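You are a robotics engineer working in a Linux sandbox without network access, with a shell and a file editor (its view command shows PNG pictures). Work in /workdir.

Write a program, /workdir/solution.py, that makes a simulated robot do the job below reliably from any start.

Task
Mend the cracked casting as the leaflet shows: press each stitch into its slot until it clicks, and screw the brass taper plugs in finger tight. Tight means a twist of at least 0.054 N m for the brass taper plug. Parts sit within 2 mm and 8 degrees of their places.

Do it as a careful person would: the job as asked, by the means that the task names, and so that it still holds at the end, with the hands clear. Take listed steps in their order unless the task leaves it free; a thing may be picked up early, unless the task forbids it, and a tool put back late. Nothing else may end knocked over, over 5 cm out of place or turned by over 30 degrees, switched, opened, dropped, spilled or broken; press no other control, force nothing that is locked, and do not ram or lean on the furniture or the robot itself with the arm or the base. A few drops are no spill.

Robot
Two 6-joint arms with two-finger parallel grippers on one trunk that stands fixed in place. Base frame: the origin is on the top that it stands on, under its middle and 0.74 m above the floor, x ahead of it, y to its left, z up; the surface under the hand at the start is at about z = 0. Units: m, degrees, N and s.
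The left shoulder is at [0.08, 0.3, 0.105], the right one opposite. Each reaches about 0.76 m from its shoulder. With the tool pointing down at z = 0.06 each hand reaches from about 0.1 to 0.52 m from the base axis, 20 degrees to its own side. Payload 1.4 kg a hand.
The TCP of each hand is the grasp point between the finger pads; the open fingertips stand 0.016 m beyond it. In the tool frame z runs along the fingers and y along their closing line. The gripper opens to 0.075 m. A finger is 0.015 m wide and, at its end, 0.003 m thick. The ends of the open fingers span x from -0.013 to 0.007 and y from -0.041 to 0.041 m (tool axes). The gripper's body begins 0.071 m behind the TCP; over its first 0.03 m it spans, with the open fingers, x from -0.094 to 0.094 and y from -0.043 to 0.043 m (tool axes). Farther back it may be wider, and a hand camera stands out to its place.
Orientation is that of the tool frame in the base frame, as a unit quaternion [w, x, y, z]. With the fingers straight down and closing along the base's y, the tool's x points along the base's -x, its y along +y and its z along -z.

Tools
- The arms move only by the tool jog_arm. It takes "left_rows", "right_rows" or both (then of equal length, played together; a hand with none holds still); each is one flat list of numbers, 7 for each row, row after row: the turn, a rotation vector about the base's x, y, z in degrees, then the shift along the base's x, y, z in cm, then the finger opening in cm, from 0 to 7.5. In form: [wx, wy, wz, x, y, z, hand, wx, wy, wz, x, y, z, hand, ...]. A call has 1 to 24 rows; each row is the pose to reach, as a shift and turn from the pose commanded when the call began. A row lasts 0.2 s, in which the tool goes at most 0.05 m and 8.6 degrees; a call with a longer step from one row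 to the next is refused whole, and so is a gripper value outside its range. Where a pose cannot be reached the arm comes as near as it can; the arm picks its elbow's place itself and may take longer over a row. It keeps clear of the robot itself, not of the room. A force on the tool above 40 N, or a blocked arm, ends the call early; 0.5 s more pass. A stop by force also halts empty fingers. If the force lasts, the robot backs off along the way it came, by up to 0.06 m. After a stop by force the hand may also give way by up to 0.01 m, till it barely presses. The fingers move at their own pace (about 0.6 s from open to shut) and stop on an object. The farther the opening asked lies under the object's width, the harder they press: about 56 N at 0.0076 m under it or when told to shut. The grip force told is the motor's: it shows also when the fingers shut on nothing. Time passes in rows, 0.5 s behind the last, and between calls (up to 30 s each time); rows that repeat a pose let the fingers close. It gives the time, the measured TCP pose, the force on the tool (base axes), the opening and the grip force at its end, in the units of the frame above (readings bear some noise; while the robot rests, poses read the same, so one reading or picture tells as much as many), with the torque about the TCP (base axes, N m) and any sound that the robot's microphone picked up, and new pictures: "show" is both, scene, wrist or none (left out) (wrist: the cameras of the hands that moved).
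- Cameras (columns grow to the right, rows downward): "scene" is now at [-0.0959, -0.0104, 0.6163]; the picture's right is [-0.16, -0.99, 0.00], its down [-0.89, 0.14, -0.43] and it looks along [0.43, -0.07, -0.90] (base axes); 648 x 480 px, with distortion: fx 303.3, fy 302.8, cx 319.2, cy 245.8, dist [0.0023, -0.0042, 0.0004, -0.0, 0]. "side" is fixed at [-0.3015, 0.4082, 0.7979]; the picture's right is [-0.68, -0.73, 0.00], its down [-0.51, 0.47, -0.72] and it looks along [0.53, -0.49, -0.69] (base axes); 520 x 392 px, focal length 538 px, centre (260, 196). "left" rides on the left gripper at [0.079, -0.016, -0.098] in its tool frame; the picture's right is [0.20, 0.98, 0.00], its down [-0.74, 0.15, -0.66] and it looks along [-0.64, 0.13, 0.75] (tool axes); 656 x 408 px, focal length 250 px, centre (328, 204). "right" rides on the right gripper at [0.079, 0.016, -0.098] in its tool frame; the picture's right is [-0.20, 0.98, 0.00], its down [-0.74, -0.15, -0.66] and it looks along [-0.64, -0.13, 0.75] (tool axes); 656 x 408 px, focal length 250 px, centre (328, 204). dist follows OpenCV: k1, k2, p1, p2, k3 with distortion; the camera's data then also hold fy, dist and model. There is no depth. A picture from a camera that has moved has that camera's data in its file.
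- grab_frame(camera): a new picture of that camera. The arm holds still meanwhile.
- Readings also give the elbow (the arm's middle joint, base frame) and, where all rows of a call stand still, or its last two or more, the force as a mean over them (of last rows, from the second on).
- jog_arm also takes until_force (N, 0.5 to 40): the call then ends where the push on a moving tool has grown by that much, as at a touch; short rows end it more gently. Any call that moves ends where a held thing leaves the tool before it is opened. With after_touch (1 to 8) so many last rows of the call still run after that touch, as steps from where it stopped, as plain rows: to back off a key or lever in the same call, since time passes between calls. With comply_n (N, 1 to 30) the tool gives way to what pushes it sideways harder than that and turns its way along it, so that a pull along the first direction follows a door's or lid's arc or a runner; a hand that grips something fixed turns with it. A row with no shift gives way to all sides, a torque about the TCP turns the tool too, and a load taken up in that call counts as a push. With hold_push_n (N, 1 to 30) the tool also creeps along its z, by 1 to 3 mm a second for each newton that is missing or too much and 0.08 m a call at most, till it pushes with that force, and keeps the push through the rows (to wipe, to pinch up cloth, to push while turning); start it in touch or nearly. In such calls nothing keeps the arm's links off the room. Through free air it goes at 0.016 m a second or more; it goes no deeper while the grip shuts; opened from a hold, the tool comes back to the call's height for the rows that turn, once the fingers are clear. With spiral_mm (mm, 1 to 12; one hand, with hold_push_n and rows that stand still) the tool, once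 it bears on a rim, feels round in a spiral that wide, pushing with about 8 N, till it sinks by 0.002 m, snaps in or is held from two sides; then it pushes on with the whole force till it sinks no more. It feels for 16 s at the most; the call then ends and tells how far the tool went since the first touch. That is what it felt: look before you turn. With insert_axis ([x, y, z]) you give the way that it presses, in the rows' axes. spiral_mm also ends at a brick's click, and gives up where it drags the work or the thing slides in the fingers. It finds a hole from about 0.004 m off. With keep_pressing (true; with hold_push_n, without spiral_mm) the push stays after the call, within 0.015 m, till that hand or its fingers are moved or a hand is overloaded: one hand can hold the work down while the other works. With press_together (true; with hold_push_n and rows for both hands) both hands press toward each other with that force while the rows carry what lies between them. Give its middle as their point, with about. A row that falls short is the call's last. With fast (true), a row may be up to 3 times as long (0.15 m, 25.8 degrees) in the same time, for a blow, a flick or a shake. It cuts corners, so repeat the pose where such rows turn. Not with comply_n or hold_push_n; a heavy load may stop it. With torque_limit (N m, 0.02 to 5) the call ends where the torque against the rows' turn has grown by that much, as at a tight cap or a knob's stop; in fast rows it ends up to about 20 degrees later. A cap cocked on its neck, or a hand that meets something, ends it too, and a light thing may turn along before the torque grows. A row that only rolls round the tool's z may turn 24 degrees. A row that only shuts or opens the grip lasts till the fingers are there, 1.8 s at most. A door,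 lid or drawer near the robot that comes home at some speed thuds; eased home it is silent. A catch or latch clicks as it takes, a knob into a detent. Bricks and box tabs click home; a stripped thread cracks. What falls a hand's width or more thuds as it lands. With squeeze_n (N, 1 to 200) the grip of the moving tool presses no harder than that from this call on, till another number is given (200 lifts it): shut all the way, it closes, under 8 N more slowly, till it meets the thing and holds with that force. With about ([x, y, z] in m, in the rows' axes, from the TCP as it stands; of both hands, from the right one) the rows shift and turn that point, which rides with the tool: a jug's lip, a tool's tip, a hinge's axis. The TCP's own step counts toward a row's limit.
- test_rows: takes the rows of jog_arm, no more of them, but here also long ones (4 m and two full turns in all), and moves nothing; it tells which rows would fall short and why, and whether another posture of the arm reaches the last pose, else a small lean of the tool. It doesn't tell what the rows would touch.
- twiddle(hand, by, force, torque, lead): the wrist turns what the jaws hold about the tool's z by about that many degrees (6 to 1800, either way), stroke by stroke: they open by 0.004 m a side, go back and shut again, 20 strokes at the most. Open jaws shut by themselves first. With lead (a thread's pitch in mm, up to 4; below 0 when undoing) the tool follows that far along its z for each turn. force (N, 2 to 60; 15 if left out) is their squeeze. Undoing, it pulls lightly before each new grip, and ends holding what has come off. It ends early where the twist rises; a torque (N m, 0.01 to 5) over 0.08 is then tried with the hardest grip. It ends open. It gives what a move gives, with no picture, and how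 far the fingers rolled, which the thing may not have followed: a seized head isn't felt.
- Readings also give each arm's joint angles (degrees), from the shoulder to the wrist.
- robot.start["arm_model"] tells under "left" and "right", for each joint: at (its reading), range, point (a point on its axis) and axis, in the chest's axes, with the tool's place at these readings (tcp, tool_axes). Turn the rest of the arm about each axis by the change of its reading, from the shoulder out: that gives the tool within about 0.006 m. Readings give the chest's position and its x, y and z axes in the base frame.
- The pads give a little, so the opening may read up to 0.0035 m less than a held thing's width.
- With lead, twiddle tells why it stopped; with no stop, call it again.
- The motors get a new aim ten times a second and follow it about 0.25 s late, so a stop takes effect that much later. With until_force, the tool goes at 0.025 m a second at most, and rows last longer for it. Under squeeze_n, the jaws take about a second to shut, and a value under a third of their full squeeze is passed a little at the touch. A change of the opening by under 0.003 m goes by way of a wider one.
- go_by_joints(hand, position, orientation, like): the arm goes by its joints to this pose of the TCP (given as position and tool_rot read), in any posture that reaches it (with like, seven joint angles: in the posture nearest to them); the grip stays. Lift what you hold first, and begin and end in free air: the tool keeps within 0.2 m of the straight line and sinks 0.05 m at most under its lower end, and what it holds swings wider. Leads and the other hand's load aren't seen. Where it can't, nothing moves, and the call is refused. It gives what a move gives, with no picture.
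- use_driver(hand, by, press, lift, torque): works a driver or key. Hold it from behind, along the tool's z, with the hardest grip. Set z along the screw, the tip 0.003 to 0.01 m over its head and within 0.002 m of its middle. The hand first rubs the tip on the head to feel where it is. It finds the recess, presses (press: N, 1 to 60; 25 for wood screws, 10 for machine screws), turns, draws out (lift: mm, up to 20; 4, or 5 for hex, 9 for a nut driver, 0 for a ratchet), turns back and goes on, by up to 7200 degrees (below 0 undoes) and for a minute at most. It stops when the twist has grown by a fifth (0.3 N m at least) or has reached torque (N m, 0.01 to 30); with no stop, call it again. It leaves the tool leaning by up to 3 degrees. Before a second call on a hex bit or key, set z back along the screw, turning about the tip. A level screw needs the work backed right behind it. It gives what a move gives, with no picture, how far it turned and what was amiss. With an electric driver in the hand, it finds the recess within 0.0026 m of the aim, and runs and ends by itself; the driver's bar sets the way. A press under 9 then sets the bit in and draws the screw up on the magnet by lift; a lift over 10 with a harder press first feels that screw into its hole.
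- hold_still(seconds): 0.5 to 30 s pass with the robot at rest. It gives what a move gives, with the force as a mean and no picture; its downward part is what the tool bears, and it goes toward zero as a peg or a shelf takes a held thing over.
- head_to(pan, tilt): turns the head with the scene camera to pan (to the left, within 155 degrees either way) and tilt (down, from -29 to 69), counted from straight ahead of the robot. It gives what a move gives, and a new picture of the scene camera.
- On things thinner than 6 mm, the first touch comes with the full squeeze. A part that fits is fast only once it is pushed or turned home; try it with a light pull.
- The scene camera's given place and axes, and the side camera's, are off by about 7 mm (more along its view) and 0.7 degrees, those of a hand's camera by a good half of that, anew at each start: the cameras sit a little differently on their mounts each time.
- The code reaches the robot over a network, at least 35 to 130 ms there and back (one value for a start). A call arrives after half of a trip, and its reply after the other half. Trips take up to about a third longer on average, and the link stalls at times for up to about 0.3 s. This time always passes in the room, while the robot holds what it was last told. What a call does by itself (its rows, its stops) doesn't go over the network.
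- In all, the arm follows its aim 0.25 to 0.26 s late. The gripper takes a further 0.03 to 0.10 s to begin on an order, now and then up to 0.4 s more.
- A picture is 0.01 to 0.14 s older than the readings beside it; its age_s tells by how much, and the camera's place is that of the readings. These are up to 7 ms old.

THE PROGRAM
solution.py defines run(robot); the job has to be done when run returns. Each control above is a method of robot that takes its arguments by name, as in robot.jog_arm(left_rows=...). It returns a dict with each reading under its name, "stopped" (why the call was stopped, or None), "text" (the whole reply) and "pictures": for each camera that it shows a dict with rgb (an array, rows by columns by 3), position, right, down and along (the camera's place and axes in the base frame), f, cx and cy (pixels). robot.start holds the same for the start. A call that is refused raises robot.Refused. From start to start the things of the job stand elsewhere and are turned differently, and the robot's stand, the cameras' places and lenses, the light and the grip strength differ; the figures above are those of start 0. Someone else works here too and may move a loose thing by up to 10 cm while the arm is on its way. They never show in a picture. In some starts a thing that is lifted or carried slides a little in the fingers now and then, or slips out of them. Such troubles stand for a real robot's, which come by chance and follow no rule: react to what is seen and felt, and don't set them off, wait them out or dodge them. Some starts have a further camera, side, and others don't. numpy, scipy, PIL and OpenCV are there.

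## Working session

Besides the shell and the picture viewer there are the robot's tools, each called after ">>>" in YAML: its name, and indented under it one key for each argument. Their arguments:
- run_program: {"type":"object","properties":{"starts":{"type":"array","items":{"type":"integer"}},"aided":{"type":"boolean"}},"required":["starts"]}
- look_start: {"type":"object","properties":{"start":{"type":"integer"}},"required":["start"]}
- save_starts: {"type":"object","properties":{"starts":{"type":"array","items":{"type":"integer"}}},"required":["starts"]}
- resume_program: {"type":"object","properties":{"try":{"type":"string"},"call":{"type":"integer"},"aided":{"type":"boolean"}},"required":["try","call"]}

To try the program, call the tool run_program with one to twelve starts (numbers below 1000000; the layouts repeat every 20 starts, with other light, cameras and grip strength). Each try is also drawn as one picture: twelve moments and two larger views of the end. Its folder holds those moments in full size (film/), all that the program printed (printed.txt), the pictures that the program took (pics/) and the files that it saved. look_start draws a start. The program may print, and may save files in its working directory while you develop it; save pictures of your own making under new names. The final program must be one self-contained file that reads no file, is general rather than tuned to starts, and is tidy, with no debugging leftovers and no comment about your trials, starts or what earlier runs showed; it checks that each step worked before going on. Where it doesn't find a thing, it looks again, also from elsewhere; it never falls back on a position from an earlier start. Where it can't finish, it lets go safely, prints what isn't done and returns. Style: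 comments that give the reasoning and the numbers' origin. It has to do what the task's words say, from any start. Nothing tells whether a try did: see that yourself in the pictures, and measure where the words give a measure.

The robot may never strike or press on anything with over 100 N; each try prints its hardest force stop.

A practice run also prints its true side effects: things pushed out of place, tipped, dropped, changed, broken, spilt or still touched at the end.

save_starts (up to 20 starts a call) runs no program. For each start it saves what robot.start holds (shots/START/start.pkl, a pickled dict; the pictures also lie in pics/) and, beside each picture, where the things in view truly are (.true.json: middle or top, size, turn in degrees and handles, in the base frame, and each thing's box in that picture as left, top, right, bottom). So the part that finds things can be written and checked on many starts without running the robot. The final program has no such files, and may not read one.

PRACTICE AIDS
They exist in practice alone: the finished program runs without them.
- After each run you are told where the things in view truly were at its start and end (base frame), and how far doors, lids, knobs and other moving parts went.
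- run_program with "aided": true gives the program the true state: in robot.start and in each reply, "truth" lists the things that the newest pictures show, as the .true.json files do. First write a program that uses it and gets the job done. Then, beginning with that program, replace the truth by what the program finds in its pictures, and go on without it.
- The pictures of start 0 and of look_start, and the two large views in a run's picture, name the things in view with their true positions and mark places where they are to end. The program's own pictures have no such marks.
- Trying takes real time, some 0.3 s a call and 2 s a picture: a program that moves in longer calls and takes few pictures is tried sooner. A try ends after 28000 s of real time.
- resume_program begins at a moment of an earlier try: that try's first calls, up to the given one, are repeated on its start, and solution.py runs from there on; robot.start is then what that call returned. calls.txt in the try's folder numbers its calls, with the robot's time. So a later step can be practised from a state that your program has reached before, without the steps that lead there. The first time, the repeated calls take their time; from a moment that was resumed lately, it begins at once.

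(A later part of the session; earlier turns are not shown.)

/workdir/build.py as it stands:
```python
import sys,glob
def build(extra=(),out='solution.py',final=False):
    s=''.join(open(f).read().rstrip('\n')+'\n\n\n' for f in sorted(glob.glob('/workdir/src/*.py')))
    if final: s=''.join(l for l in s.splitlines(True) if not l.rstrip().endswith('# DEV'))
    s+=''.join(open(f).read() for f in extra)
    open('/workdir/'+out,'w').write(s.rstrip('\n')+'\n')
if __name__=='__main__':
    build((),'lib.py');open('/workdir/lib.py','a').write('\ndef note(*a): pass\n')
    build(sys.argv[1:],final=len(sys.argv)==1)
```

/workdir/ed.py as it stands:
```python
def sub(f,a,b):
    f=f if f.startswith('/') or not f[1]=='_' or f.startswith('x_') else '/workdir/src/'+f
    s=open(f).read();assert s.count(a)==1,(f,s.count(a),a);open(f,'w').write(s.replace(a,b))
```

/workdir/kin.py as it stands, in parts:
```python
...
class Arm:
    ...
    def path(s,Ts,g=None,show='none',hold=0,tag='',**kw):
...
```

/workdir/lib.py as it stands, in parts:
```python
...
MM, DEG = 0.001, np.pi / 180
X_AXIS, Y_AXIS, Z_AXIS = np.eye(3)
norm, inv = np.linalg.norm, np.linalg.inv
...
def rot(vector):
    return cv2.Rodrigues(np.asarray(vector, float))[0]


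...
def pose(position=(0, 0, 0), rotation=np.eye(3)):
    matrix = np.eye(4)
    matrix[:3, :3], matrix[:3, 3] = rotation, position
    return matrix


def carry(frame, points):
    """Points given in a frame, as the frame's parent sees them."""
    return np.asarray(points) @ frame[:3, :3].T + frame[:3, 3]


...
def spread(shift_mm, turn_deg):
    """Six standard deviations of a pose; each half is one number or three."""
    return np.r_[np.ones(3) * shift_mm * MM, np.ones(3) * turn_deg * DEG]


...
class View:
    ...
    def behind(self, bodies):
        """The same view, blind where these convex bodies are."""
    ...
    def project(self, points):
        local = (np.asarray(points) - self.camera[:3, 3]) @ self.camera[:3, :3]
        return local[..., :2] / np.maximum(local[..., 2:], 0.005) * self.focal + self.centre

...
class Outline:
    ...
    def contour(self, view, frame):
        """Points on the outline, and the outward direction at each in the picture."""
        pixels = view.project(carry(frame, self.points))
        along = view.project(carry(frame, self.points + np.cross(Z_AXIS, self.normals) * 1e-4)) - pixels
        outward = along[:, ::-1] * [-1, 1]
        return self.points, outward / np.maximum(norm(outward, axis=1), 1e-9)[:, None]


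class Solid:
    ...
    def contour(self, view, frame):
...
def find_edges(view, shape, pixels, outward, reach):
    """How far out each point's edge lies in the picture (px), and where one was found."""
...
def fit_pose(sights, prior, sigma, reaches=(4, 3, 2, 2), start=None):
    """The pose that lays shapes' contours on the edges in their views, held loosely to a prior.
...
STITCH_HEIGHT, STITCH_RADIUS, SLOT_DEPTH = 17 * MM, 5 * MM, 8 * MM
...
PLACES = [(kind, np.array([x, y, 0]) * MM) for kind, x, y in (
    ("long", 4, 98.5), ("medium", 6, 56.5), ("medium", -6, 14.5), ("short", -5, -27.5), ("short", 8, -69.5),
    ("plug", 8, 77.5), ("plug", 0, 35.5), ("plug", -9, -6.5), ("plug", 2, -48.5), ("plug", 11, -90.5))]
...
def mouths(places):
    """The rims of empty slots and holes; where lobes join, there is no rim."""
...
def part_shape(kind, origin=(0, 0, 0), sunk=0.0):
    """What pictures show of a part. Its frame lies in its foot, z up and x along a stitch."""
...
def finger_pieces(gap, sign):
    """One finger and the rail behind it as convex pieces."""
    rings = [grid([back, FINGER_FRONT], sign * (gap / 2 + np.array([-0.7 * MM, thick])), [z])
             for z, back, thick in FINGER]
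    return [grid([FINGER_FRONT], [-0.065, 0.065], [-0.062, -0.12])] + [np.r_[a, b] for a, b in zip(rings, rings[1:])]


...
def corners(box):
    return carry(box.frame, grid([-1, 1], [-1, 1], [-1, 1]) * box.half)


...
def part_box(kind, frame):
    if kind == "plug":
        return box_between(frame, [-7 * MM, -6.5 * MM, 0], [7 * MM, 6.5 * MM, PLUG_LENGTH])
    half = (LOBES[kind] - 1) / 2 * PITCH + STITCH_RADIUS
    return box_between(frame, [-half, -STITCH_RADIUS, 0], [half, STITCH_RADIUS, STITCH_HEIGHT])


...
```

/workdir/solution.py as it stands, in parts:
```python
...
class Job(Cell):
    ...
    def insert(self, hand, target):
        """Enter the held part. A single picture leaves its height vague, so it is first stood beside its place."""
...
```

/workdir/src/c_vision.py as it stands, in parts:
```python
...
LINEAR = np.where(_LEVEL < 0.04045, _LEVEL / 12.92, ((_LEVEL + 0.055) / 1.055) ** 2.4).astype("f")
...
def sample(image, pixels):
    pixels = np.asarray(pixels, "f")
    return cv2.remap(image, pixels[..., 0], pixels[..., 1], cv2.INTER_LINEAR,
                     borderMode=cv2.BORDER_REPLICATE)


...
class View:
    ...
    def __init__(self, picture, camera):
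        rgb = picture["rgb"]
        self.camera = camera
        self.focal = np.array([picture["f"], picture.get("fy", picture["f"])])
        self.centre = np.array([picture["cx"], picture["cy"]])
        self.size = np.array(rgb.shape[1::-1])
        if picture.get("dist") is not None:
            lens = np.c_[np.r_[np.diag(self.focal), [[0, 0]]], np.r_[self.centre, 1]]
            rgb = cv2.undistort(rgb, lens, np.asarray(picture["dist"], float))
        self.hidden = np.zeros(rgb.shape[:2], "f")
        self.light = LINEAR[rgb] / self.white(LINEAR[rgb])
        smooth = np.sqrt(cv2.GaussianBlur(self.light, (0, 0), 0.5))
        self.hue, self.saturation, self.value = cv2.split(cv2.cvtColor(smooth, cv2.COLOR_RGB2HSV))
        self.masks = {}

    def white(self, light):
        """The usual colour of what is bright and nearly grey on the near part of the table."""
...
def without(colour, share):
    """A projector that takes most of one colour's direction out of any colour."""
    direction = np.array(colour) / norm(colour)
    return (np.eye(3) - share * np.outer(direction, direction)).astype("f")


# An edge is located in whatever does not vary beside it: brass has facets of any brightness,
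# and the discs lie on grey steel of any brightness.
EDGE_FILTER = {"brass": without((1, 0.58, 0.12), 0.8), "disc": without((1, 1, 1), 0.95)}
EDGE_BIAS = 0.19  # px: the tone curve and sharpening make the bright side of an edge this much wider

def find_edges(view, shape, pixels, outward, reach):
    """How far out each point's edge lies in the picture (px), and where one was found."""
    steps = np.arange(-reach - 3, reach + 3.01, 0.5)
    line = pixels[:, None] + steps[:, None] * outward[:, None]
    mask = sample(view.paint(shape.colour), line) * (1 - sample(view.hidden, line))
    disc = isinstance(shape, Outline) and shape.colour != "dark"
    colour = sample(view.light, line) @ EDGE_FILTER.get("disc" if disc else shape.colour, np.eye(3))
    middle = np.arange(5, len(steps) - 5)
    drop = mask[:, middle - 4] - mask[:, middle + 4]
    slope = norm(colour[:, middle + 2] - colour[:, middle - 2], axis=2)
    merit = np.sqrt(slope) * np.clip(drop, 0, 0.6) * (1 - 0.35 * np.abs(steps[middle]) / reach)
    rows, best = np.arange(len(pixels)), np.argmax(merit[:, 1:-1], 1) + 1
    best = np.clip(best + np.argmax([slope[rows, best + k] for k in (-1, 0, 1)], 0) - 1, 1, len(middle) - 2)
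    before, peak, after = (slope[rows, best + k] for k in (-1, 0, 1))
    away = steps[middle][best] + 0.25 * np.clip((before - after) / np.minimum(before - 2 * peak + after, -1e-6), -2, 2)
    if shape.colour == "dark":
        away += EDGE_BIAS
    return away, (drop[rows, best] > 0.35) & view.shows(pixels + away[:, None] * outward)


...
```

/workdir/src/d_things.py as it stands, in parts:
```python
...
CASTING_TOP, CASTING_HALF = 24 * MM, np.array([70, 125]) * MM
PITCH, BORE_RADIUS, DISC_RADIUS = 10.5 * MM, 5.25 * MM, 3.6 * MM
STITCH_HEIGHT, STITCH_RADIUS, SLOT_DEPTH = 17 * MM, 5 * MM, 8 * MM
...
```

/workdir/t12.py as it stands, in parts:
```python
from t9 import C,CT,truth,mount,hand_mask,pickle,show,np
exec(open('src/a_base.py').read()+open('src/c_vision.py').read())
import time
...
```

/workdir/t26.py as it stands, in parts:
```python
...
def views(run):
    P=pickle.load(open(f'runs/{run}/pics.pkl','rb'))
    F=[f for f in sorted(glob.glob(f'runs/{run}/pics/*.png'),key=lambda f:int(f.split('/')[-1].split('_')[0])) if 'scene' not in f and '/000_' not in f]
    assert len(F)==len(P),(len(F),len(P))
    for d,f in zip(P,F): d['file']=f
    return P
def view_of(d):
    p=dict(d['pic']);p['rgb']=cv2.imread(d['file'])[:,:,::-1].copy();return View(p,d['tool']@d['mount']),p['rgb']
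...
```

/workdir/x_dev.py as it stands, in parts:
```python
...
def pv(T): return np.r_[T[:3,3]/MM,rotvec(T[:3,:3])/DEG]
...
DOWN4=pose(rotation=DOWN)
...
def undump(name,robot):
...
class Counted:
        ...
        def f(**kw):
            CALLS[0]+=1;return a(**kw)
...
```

View /workdir/v/a.png

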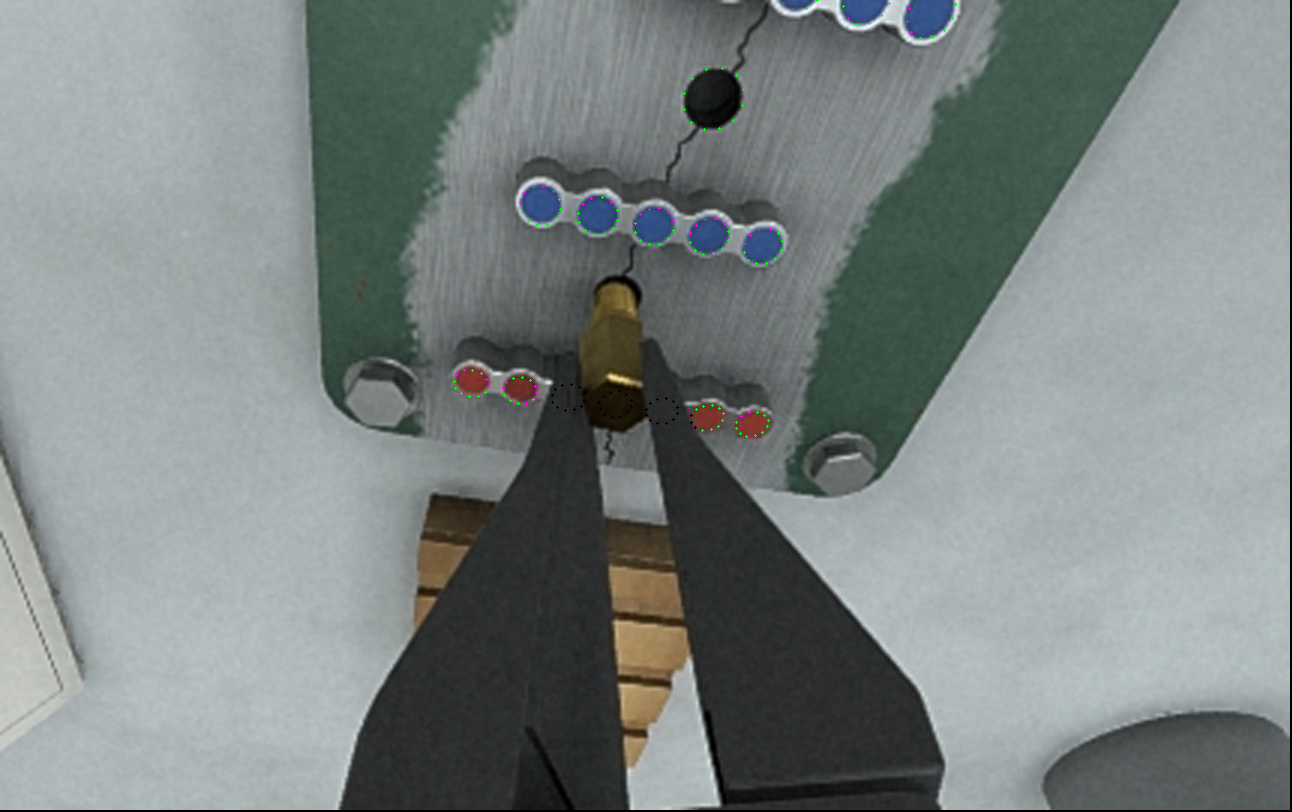

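```bash
cd /workdir; cat > t28.py <<'E'
from t26 import *
np.set_printoptions(precision=2)
rows=[]
for run,t0 in (('021_start9',[201,295,468,523,574]),('021_start7',[387,514,568,614,662])):
    P=views(run);B=undump(f'runs/{run}/fill5.pkl',None).bench
    for d in P:
        n=sum(d['t']>t for t in t0)
        if n==0: continue
        v,rgb=view_of(d)
        v=v.behind([carry(d['tool'],p) for s in(-1,1) for p in finger_pieces(d['gap'],s)])
        M=mouths(PLACES[n+1:]);fit=fit_pose([(v,M)],B.casting,spread(3,1),(5,3,2,2))
        if fit.matched<60: continue
        for k,(kind,p) in enumerate(PLACES[:n]):
            sh=part_shape(kind,p-Z_AXIS*SLOT_DEPTH);pts,out=sh.contour(v,fit.frame);W=carry(fit.frame,pts);px=v.project(W);a,ok=find_edges(v,sh,px,out,3)
            if ok.sum()<24: continue
            ray=v.camera[:3,3]-W;nn=sh.normals@fit.frame[:3,:3].T
            c=(ray*nn).sum(1)/ray[:,2]
            scale=((v.project(W+nn*1e-4)-px)*out).sum(1)/0.1
            for i in np.flatnonzero(ok): rows.append((run[-1]=='9',k,c[i],a[i],scale[i],a[i]/scale[i]))
R=np.array(rows)
for r in (0,1):
  for k in range(4):
    S=R[(R[:,0]==r)&(R[:,1]==k)]
    if len(S)<50: continue
    print(r,k,len(S),' '.join('%5.2f(%.2f)'%(np.median(S[m,5]),S[m,3].std()) if m.sum()>10 else '     -     ' for lo in np.arange(-1.2,1.2,0.3) for m in [(S[:,2]>=lo)&(S[:,2]<lo+0.3)]))
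E
python3 t28.py
```

```text
0 0 2604  0.19(0.15)  0.16(0.17)  0.15(0.39)  0.04(0.43) -0.02(0.53)  0.01(0.56) -0.11(0.26) -0.21(0.19)
0 1 720  0.02(0.22)  0.01(0.21) -0.03(0.21) -0.12(0.24) -0.18(0.24) -0.13(0.27) -0.19(0.27) -0.30(0.27)
0 2 300  0.09(0.30)  0.09(0.31) -0.10(0.42) -0.16(0.44) -0.13(0.45) -0.16(0.50) -0.14(0.39) -0.14(0.29)
1 0 1593  0.14(0.21)  0.20(0.32)  0.16(0.46)  0.06(0.52) -0.01(0.58) -0.08(0.68) -0.22(0.47) -0.18(0.37)
1 1 780  0.11(0.18)  0.09(0.21)  0.21(0.46)  0.06(0.53) -0.00(0.53)  0.20(0.47) -0.08(0.38) -0.09(0.26)
1 2 300      -       0.18(0.22)  0.14(0.35)  0.01(0.36)  0.03(0.46)  0.24(0.46)  0.06(0.48)      -     
```

```bash
cd /workdir; cat > t28.py <<'E'
from t26 import *
import solution as S_
np.set_printoptions(precision=2)
rows=[]
for run,t0 in (('021_start9',[201,295,468,523,574]),('021_start7',[387,514,568,614,662])):
    P=views(run);B=undump(f'runs/{run}/fill5.pkl',None).bench
    for d in P:
        n=sum(d['t']>t for t in t0)
        if n==0: continue
        v,rgb=view_of(d)
        v=v.behind([carry(d['tool'],p) for s in(-1,1) for p in finger_pieces(d['gap'],s)])
        M=mouths(PLACES[n+1:]);fit=fit_pose([(v,M)],B.casting,spread(3,1),(5,3,2,2))
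        if fit.matched<60: continue
        for k,(kind,p) in enumerate(PLACES[:n]):
            sh=part_shape(kind,p-Z_AXIS*SLOT_DEPTH);pts,out=sh.contour(v,fit.frame);W=carry(fit.frame,pts);px=v.project(W);a,ok=find_edges(v,sh,px,out,3)
            if ok.sum()<24: continue
            A=np.c_[out,np.ones(len(out))][ok];x=np.linalg.lstsq(A,a[ok],rcond=None)[0]
            rows.append((run[-1]=='9',d['side'],k,d['t'],*px[ok].mean(0),*x,(a[ok]-A@x).std()))
R=np.array(rows)
for r in (0,1):
 for s in(-1,1):
  for k in range(4):
    S=R[(R[:,0]==r)&(R[:,1]==s)&(R[:,2]==k)]
    if len(S)<2: continue
    print(r,s,k,len(S),S[:,4:].mean(0),S[:,6:].std(0))
E
python3 t28.py; python3 - <<'E'
import cv2,numpy as np,glob
import sys;sys.path.insert(0,'/workdir')
f=sorted(glob.glob('/workdir/runs/021_start9/pics/*right.png'),key=lambda f:int(f.split('/')[-1].split('_')[0]))[-3]
im=cv2.imread(f);c=im[100:160,290:400]
y=cv2.cvtColor(im,cv2.COLOR_BGR2YCrCb)[100:160,290:400]
z=lambda a:cv2.resize(a if a.ndim==3 else cv2.cvtColor(a,cv2.COLOR_GRAY2BGR),None,fx=8,fy=8,interpolation=cv2.INTER_NEAREST)
cv2.imwrite('/workdir/v/a.png',np.vstack([z(c),z(cv2.normalize(y[...,2],None,0,255,cv2.NORM_MINMAX))]))
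E
```

```text
0 -1 0 31 [446.01 161.5    0.28   0.06   0.1    0.33] [0.08 0.09 0.12 0.13]
0 -1 1 12 [438.33 175.59   0.15   0.12  -0.16   0.23] [0.07 0.07 0.03 0.03]
0 -1 2 5 [407.43 144.62   0.17   0.1   -0.11   0.37] [0.07 0.08 0.03 0.02]
1 -1 0 19 [475.11 174.3    0.39   0.05   0.06   0.43] [0.15 0.09 0.12 0.12]
1 -1 1 13 [424.19 193.03   0.13  -0.01   0.17   0.37] [0.09 0.12 0.19 0.11]
1 -1 2 5 [418.82 168.66   0.05  -0.02   0.18   0.39] [0.08 0.06 0.04 0.04]
```

View /workdir/v/a.png

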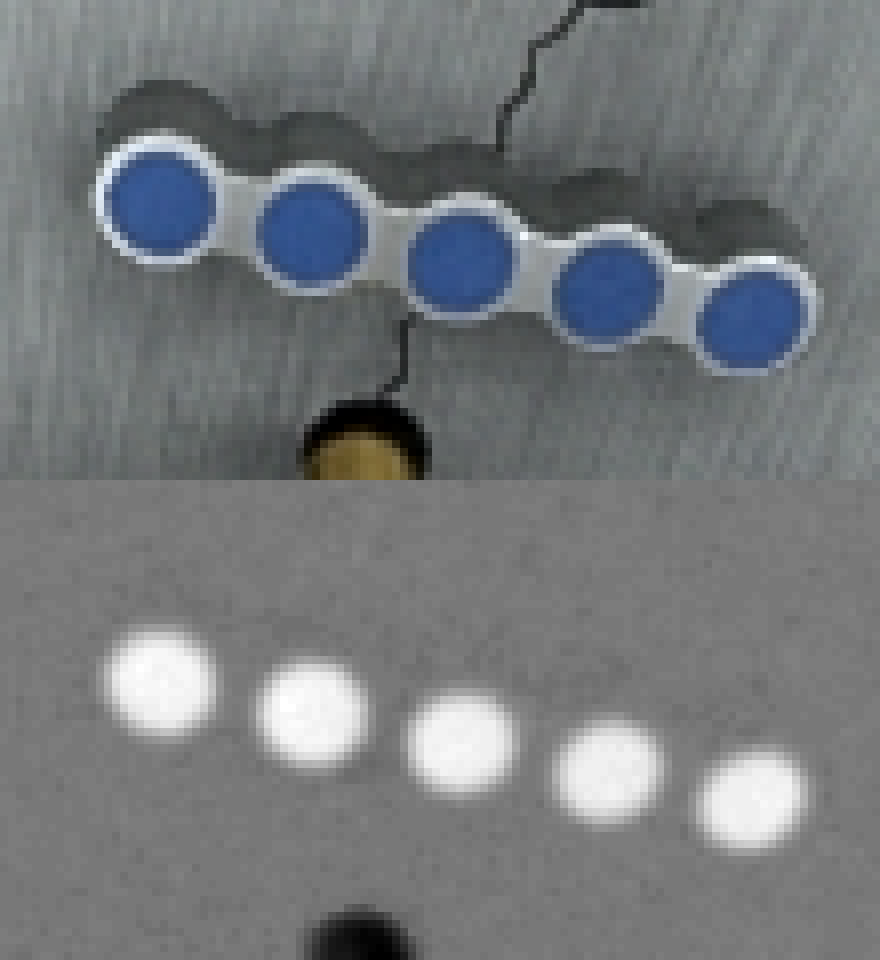

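```bash
cd /workdir; python3 - <<'E'
from ed import sub
sub('c_vision.py','''        self.light = LINEAR[rgb] / self.white(LINEAR[rgb])
''','''        self.light = LINEAR[rgb] / self.white(LINEAR[rgb])
        self.tint = cv2.cvtColor(rgb.astype("f") / 255, cv2.COLOR_RGB2YCrCb)[..., 1:].copy()
''')
sub('c_vision.py','''# An edge is located in whatever does not vary beside it: brass has facets of any brightness,
# and the discs lie on grey steel of any brightness.
EDGE_FILTER = {"brass": without((1, 0.58, 0.12), 0.8), "disc": without((1, 1, 1), 0.95)}
''','''# An edge is located in whatever does not vary beside it: brass has facets of any brightness,
# and the discs lie on grey steel of any brightness, so for them only the tint counts.
EDGE_FILTER = {"brass": without((1, 0.58, 0.12), 0.8)}
''')
sub('c_vision.py','''    disc = isinstance(shape, Outline) and shape.colour != "dark"
    colour = sample(view.light, line) @ EDGE_FILTER.get("disc" if disc else shape.colour, np.eye(3))
''','''    if isinstance(shape, Outline) and shape.colour != "dark":
        colour = sample(view.tint, line)
    else:
        colour = sample(view.light, line) @ EDGE_FILTER.get(shape.colour, np.eye(3))
''')
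E
python3 build.py x_dev.py; python3 t28.py; python3 t26.py
```

```text
0 -1 0 31 [446.01 161.5    0.19   0.07   0.13   0.11] [0.07 0.06 0.04 0.02]
0 -1 1 12 [438.33 175.59   0.11   0.08   0.06   0.11] [0.05 0.05 0.03 0.02]
0 -1 2 5 [407.43 144.62   0.12   0.06   0.09   0.26] [0.05 0.06 0.01 0.02]
1 -1 0 19 [475.11 174.3    0.18   0.09   0.13   0.19] [0.06 0.05 0.08 0.03]
1 -1 1 13 [424.19 193.03   0.11   0.08   0.02   0.15] [0.04 0.04 0.08 0.02]
1 -1 2 5 [418.82 168.66   0.07   0.04   0.09   0.16] [0.03 0.02 0.02 0.01]
180 190
```

```bash
cd /workdir; sed -i 's/5.25 \* MM, 3.6 \* MM/5.25 * MM, 3.66 * MM/' src/d_things.py; python3 build.py x_dev.py; cat > t29.py <<'E'
from t26 import *
import re
np.set_printoptions(precision=1)
for run in ('021_start7','021_start9','021_start15'):
    P=views(run);N=open(f'runs/{run}/notes.txt').read().splitlines()
    kind=None;last=None;rows=[]
    import os
    B=undump(f'runs/{run}/fill0.pkl',None).bench;idx=0;n=0
    for i,l in enumerate(N):
        w=l.split()
        if len(w)>3 and w[1]=='MOVE': kind=w[3];idx=int(w[2]);print(run,kind,w[4]);n=0
        if len(w)>1 and w[1]=='watch':
            t=float(w[0]);d=min(P,key=lambda d:abs(d['t']-t));v,rgb=view_of(d)
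            q=np.array(re.findall(r'\[([^\]]*)\]',l)[1].split(),float);H=DOWN4@pose(q[:3]*MM,rot(q[3:]*DEG))
            v1=v.behind([carry(d['tool'],p) for p in finger_pieces(d['gap'],-d['side'])])
            F=d['tool']@H;sh=part_shape(kind);fit=fit_pose([(v1,sh)],F,spread((6,1,6),(0.7,6,1.5)),(3,2,2,2))
            v2=v1.behind([carry(d['tool'],p) for p in finger_pieces(d['gap'],d['side'])]+[corners(part_box(kind,F))])
            cs=[mouths(PLACES[idx:])]+[part_shape(k,p-Z_AXIS*SLOT_DEPTH) for k,p in PLACES[:min(idx,5)]]
            cf=fit_pose([(v2,s) for s in cs],B.casting,spread(10,3),(8,5,3,2,2))
            touched='force on the tool' in N[i-2]
            n+=1
            if touched and n<25: print('   ',w[0],fit.matched,fit.in_sight,cf.matched,cf.in_sight,'in hand',pv(DOWN4@inv(d['tool'])@fit.frame),'on casting',pv(inv(cf.frame@pose(PLACES[idx][1]))@fit.frame),N[i+1][5:18] if 'depth' in N[i+1] else '')
E
python3 t29.py
```

```text
021_start7 long left
    227 53 54 170 172 in hand [  -8.3   -0.1  -24.5  -23.8    0.5 -178.4] on casting [ -0.6  -9.    1.1   0.8  -0.9 179.6] 
    244 54 54 148 153 in hand [ -8.5  -0.2 -24.3  23.8  -0.5 178.3] on casting [ -2.2   0.5   2.3   1.3  -0.6 179.6]  depth -1.2 t
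    253 53 54 171 174 in hand [ -8.3  -0.1 -24.5  23.9  -0.8 178.4] on casting [  -0.1   -9.3    2.1   -0.4    0.3 -179.6] 
    270 54 54 150 154 in hand [ -8.4  -0.1 -24.4  24.   -0.8 178.2] on casting [  -3.4    0.5    2.7   -2.2    0.4 -179.8]  depth -0.5 t
    279 54 54 170 173 in hand [ -8.2  -0.  -24.6  23.6  -1.  178.3] on casting [  -1.    -7.9    2.6   -1.7    1.1 -179.5] 
    296 53 54 150 151 in hand [ -8.2  -0.  -24.7  23.8  -1.1 178.2] on casting [  -3.4   -0.8    2.2   -3.5    0.2 -179.4]  depth 0.2 ti
    305 54 54 170 175 in hand [ -7.6   0.1 -25.2  21.   -1.2 178.6] on casting [  -3.4   -9.7    2.2   -0.5    0.5 -179.4] 
    323 53 54 152 153 in hand [ -8.    0.  -24.9  21.5  -1.5 178.5] on casting [  -5.    -0.2    1.8   -1.9    0.5 -179.8]  depth 0.6 ti
021_start7 medium right
    432 34 35 235 238 in hand [  2.8   0.1 -25.3  -0.   -0.1  -0.2] on casting [-2.9 -8.1  1.2 -0.2  0.3  0.3] 
    449 34 35 226 228 in hand [  3.    0.  -25.6  -0.   -0.3  -0.1] on casting [-1.6  2.   0.3 -0.2 -0.   0.2]  depth 0.6 ti
    458 33 35 238 238 in hand [  2.8   0.2 -25.    0.   -0.6   0. ] on casting [-2.7 -8.3  0.8 -0.4  0.3  0.3] 
    476 33 35 227 229 in hand [  3.    0.1 -25.3   0.   -0.8   0.1] on casting [ 0.2  2.9  0.6 -0.1  0.2  0.3]  depth -0.0 t
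    484 33 35 234 238 in hand [  3.3   0.1 -25.4   0.   -1.3   0. ] on casting [-2.5 -7.4  0.3 -0.3  0.   0. ] 
021_start7 medium right
    541 19 19 248 249 in hand [ 15.3   0.2 -24.5   0.   -0.4   0.3] on casting [ -0.8 -10.5   0.6   0.2  -0.1  -0.3] 
021_start7 short right
    596 24 24 297 300 in hand [ -7.9   0.1 -23.2  23.9   0.2 178.3] on casting [  -1.1  -11.1    0.5   -0.6   -0.2 -178.6] 
    602 25 24 285 288 in hand [ -8.1   0.2 -22.9  23.7   0.3 178.2] on casting [  -1.1    0.1   -2.7   -0.1   -0.3 -178.5]  depth 3.5 ti
021_start7 short right
    642 18 18 223 224 in hand [  6.9   0.2 -25.3  -0.   -1.4   0.2] on casting [ 0.6 -9.9  0.4  0.1 -1.5  0.2] 
021_start7 plug right
    694 21 30 188 191 in hand [ -0.5   0.  -41.8   0.5  -0.7   0. ] on casting [ 15.3   0.2  -0.5  -0.1   1.1 129.1] 
    712 16 31 172 176 in hand [ -2.    1.5 -40.1   1.3  -2.3   0.1] on casting [  0.3  -1.3  -0.2   2.1  -1.9 128.5]  depth 3.0 ti
021_start9 long right
    175 52 53 188 189 in hand [  4.7  -0.  -23.6  -0.2  -0.   -0.3] on casting [ -1.1 -11.1   0.7  -0.1   0.2  -0.2] 
021_start9 medium right
021_start9 medium right
    269 35 36 239 241 in hand [  5.1   0.2 -24.   -0.1   0.8   0.2] on casting [ -1.6 -10.5   1.3  -0.    1.1   0.7] 
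021_start9 medium right
021_start9 medium right
021_start9 medium right
021_start9 medium right
    444 39 39 260 261 in hand [ 12.   -0.3 -27.7  -0.  -16.3  -0. ] on casting [  3.8 -10.4  -1.    0.1  -1.5   0.3] 
021_start9 short right
    502 21 22 281 282 in hand [  5.2   0.1 -24.3   0.   -1.2   0.8] on casting [  0.5 -10.2   0.5  -0.   -0.7   0.3] 
021_start9 short right
    552 19 20 208 212 in hand [  6.9   0.1 -24.1   0.    0.7   0.1] on casting [  1.  -10.5   0.5  -0.    0.7   0.1] 
021_start9 plug right
    606 27 32 190 192 in hand [ -0.1   0.2 -42.7  -0.5   0.2  -0.3] on casting [ 14.1  -0.5   0.4  -0.2  -0.1 112.5] 
    623 24 33 177 178 in hand [ -0.5   0.4 -42.2  -0.4   0.1  -0.1] on casting [  0.3  -1.5  -0.4  -1.3   0.1 112.8]  depth 1.6 ti
021_start15 long left
    188 53 58 176 178 in hand [ -11.4   -0.4  -22.   -26.6    0.4 -177.8] on casting [ -1.2 -11.8   2.5   2.7   0.1 179.4] 
    203 54 56 150 150 in hand [-10.9  -0.5 -22.3  25.4  -0.5 178. ] on casting [ -2.1  -1.    0.6   2.3  -0.1 179.9]  depth 1.6 ti
    211 53 56 176 177 in hand [ -10.5   -0.2  -22.8  -25.     0.7 -178.2] on casting [ -1.2  -9.6   2.1   1.5  -0.2 179.8] 
    228 55 58 154 163 in hand [ -10.8   -0.2  -22.5  -25.1    0.7 -178. ] on casting [ -4.1   1.3   2.    2.6  -0.5 179.8]  depth 0.2 ti
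    237 54 56 168 172 in hand [ -11.2   -0.3  -22.1  -25.9    0.9 -178. ] on casting [ -3.8  -7.3   2.    2.8  -0.9 179.6] 
    255 52 55 151 158 in hand [-10.5  -0.3 -22.6  24.7  -1.  178.1] on casting [ -2.3   0.8   1.8   1.5  -1.1 179. ]  depth -0.1 t
    264 53 56 171 173 in hand [-10.5  -0.2 -22.8  24.8  -1.  178.3] on casting [ -2.1  -7.5   2.    1.2  -0.5 179.8] 
    281 51 57 164 165 in hand [ -10.8   -0.2  -22.5  -25.1    1.1 -178. ] on casting [ -4.7   1.8   2.9   2.7  -1.1 179.6]  depth -0.8 t
021_start15 long left
    400 53 58 179 180 in hand [ -11.4   -0.3  -23.   -25.6    0.5 -177.9] on casting [ -1.6 -12.4   2.1   1.9   0.1 179.5] 
    417 52 58 153 156 in hand [ -11.4   -0.3  -23.   -25.6    0.7 -177.8] on casting [ -1.4  -1.3   3.1   1.7  -0.  179.7]  depth -0.9 t
    426 52 56 178 180 in hand [ -10.9   -0.2  -23.5  -25.     0.9 -178.2] on casting [ -1.3 -12.2   2.    1.2  -0.1 179.7] 
    439 50 58 155 158 in hand [ -11.    -0.2  -23.5  -25.2    1.  -178.1] on casting [ -1.9  -2.3   1.7   2.6   0.6 179.8]  depth 0.2 ti
    448 50 56 178 180 in hand [-10.7  -0.2 -23.7  24.7  -1.1 178.3] on casting [ -0.3 -12.2   2.2   1.3   0.3 179.2] 
    466 53 56 153 156 in hand [-11.5  -0.3 -23.1  26.3  -1.2 178. ] on casting [ -1.7  -1.6   2.2   3.5   0.1 179.4]  depth 0.3 ti
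    475 53 58 177 180 in hand [ -10.9   -0.1  -23.6  -25.1    1.4 -178.1] on casting [ -1.3 -12.    1.6   1.3   0.2 179.1] 
    492 52 58 154 154 in hand [ -11.5   -0.2  -23.   -26.1    1.4 -178. ] on casting [ -3.7  -0.3   1.7   2.6   0.  179.5]  depth 0.2 ti
021_start15 long left
    603 52 56 175 176 in hand [ -10.5   -0.3  -22.7  -25.6    0.5 -177.9] on casting [ -1.2 -10.5   2.8   1.5  -0.4 179.7] 
021_start15 medium right
```

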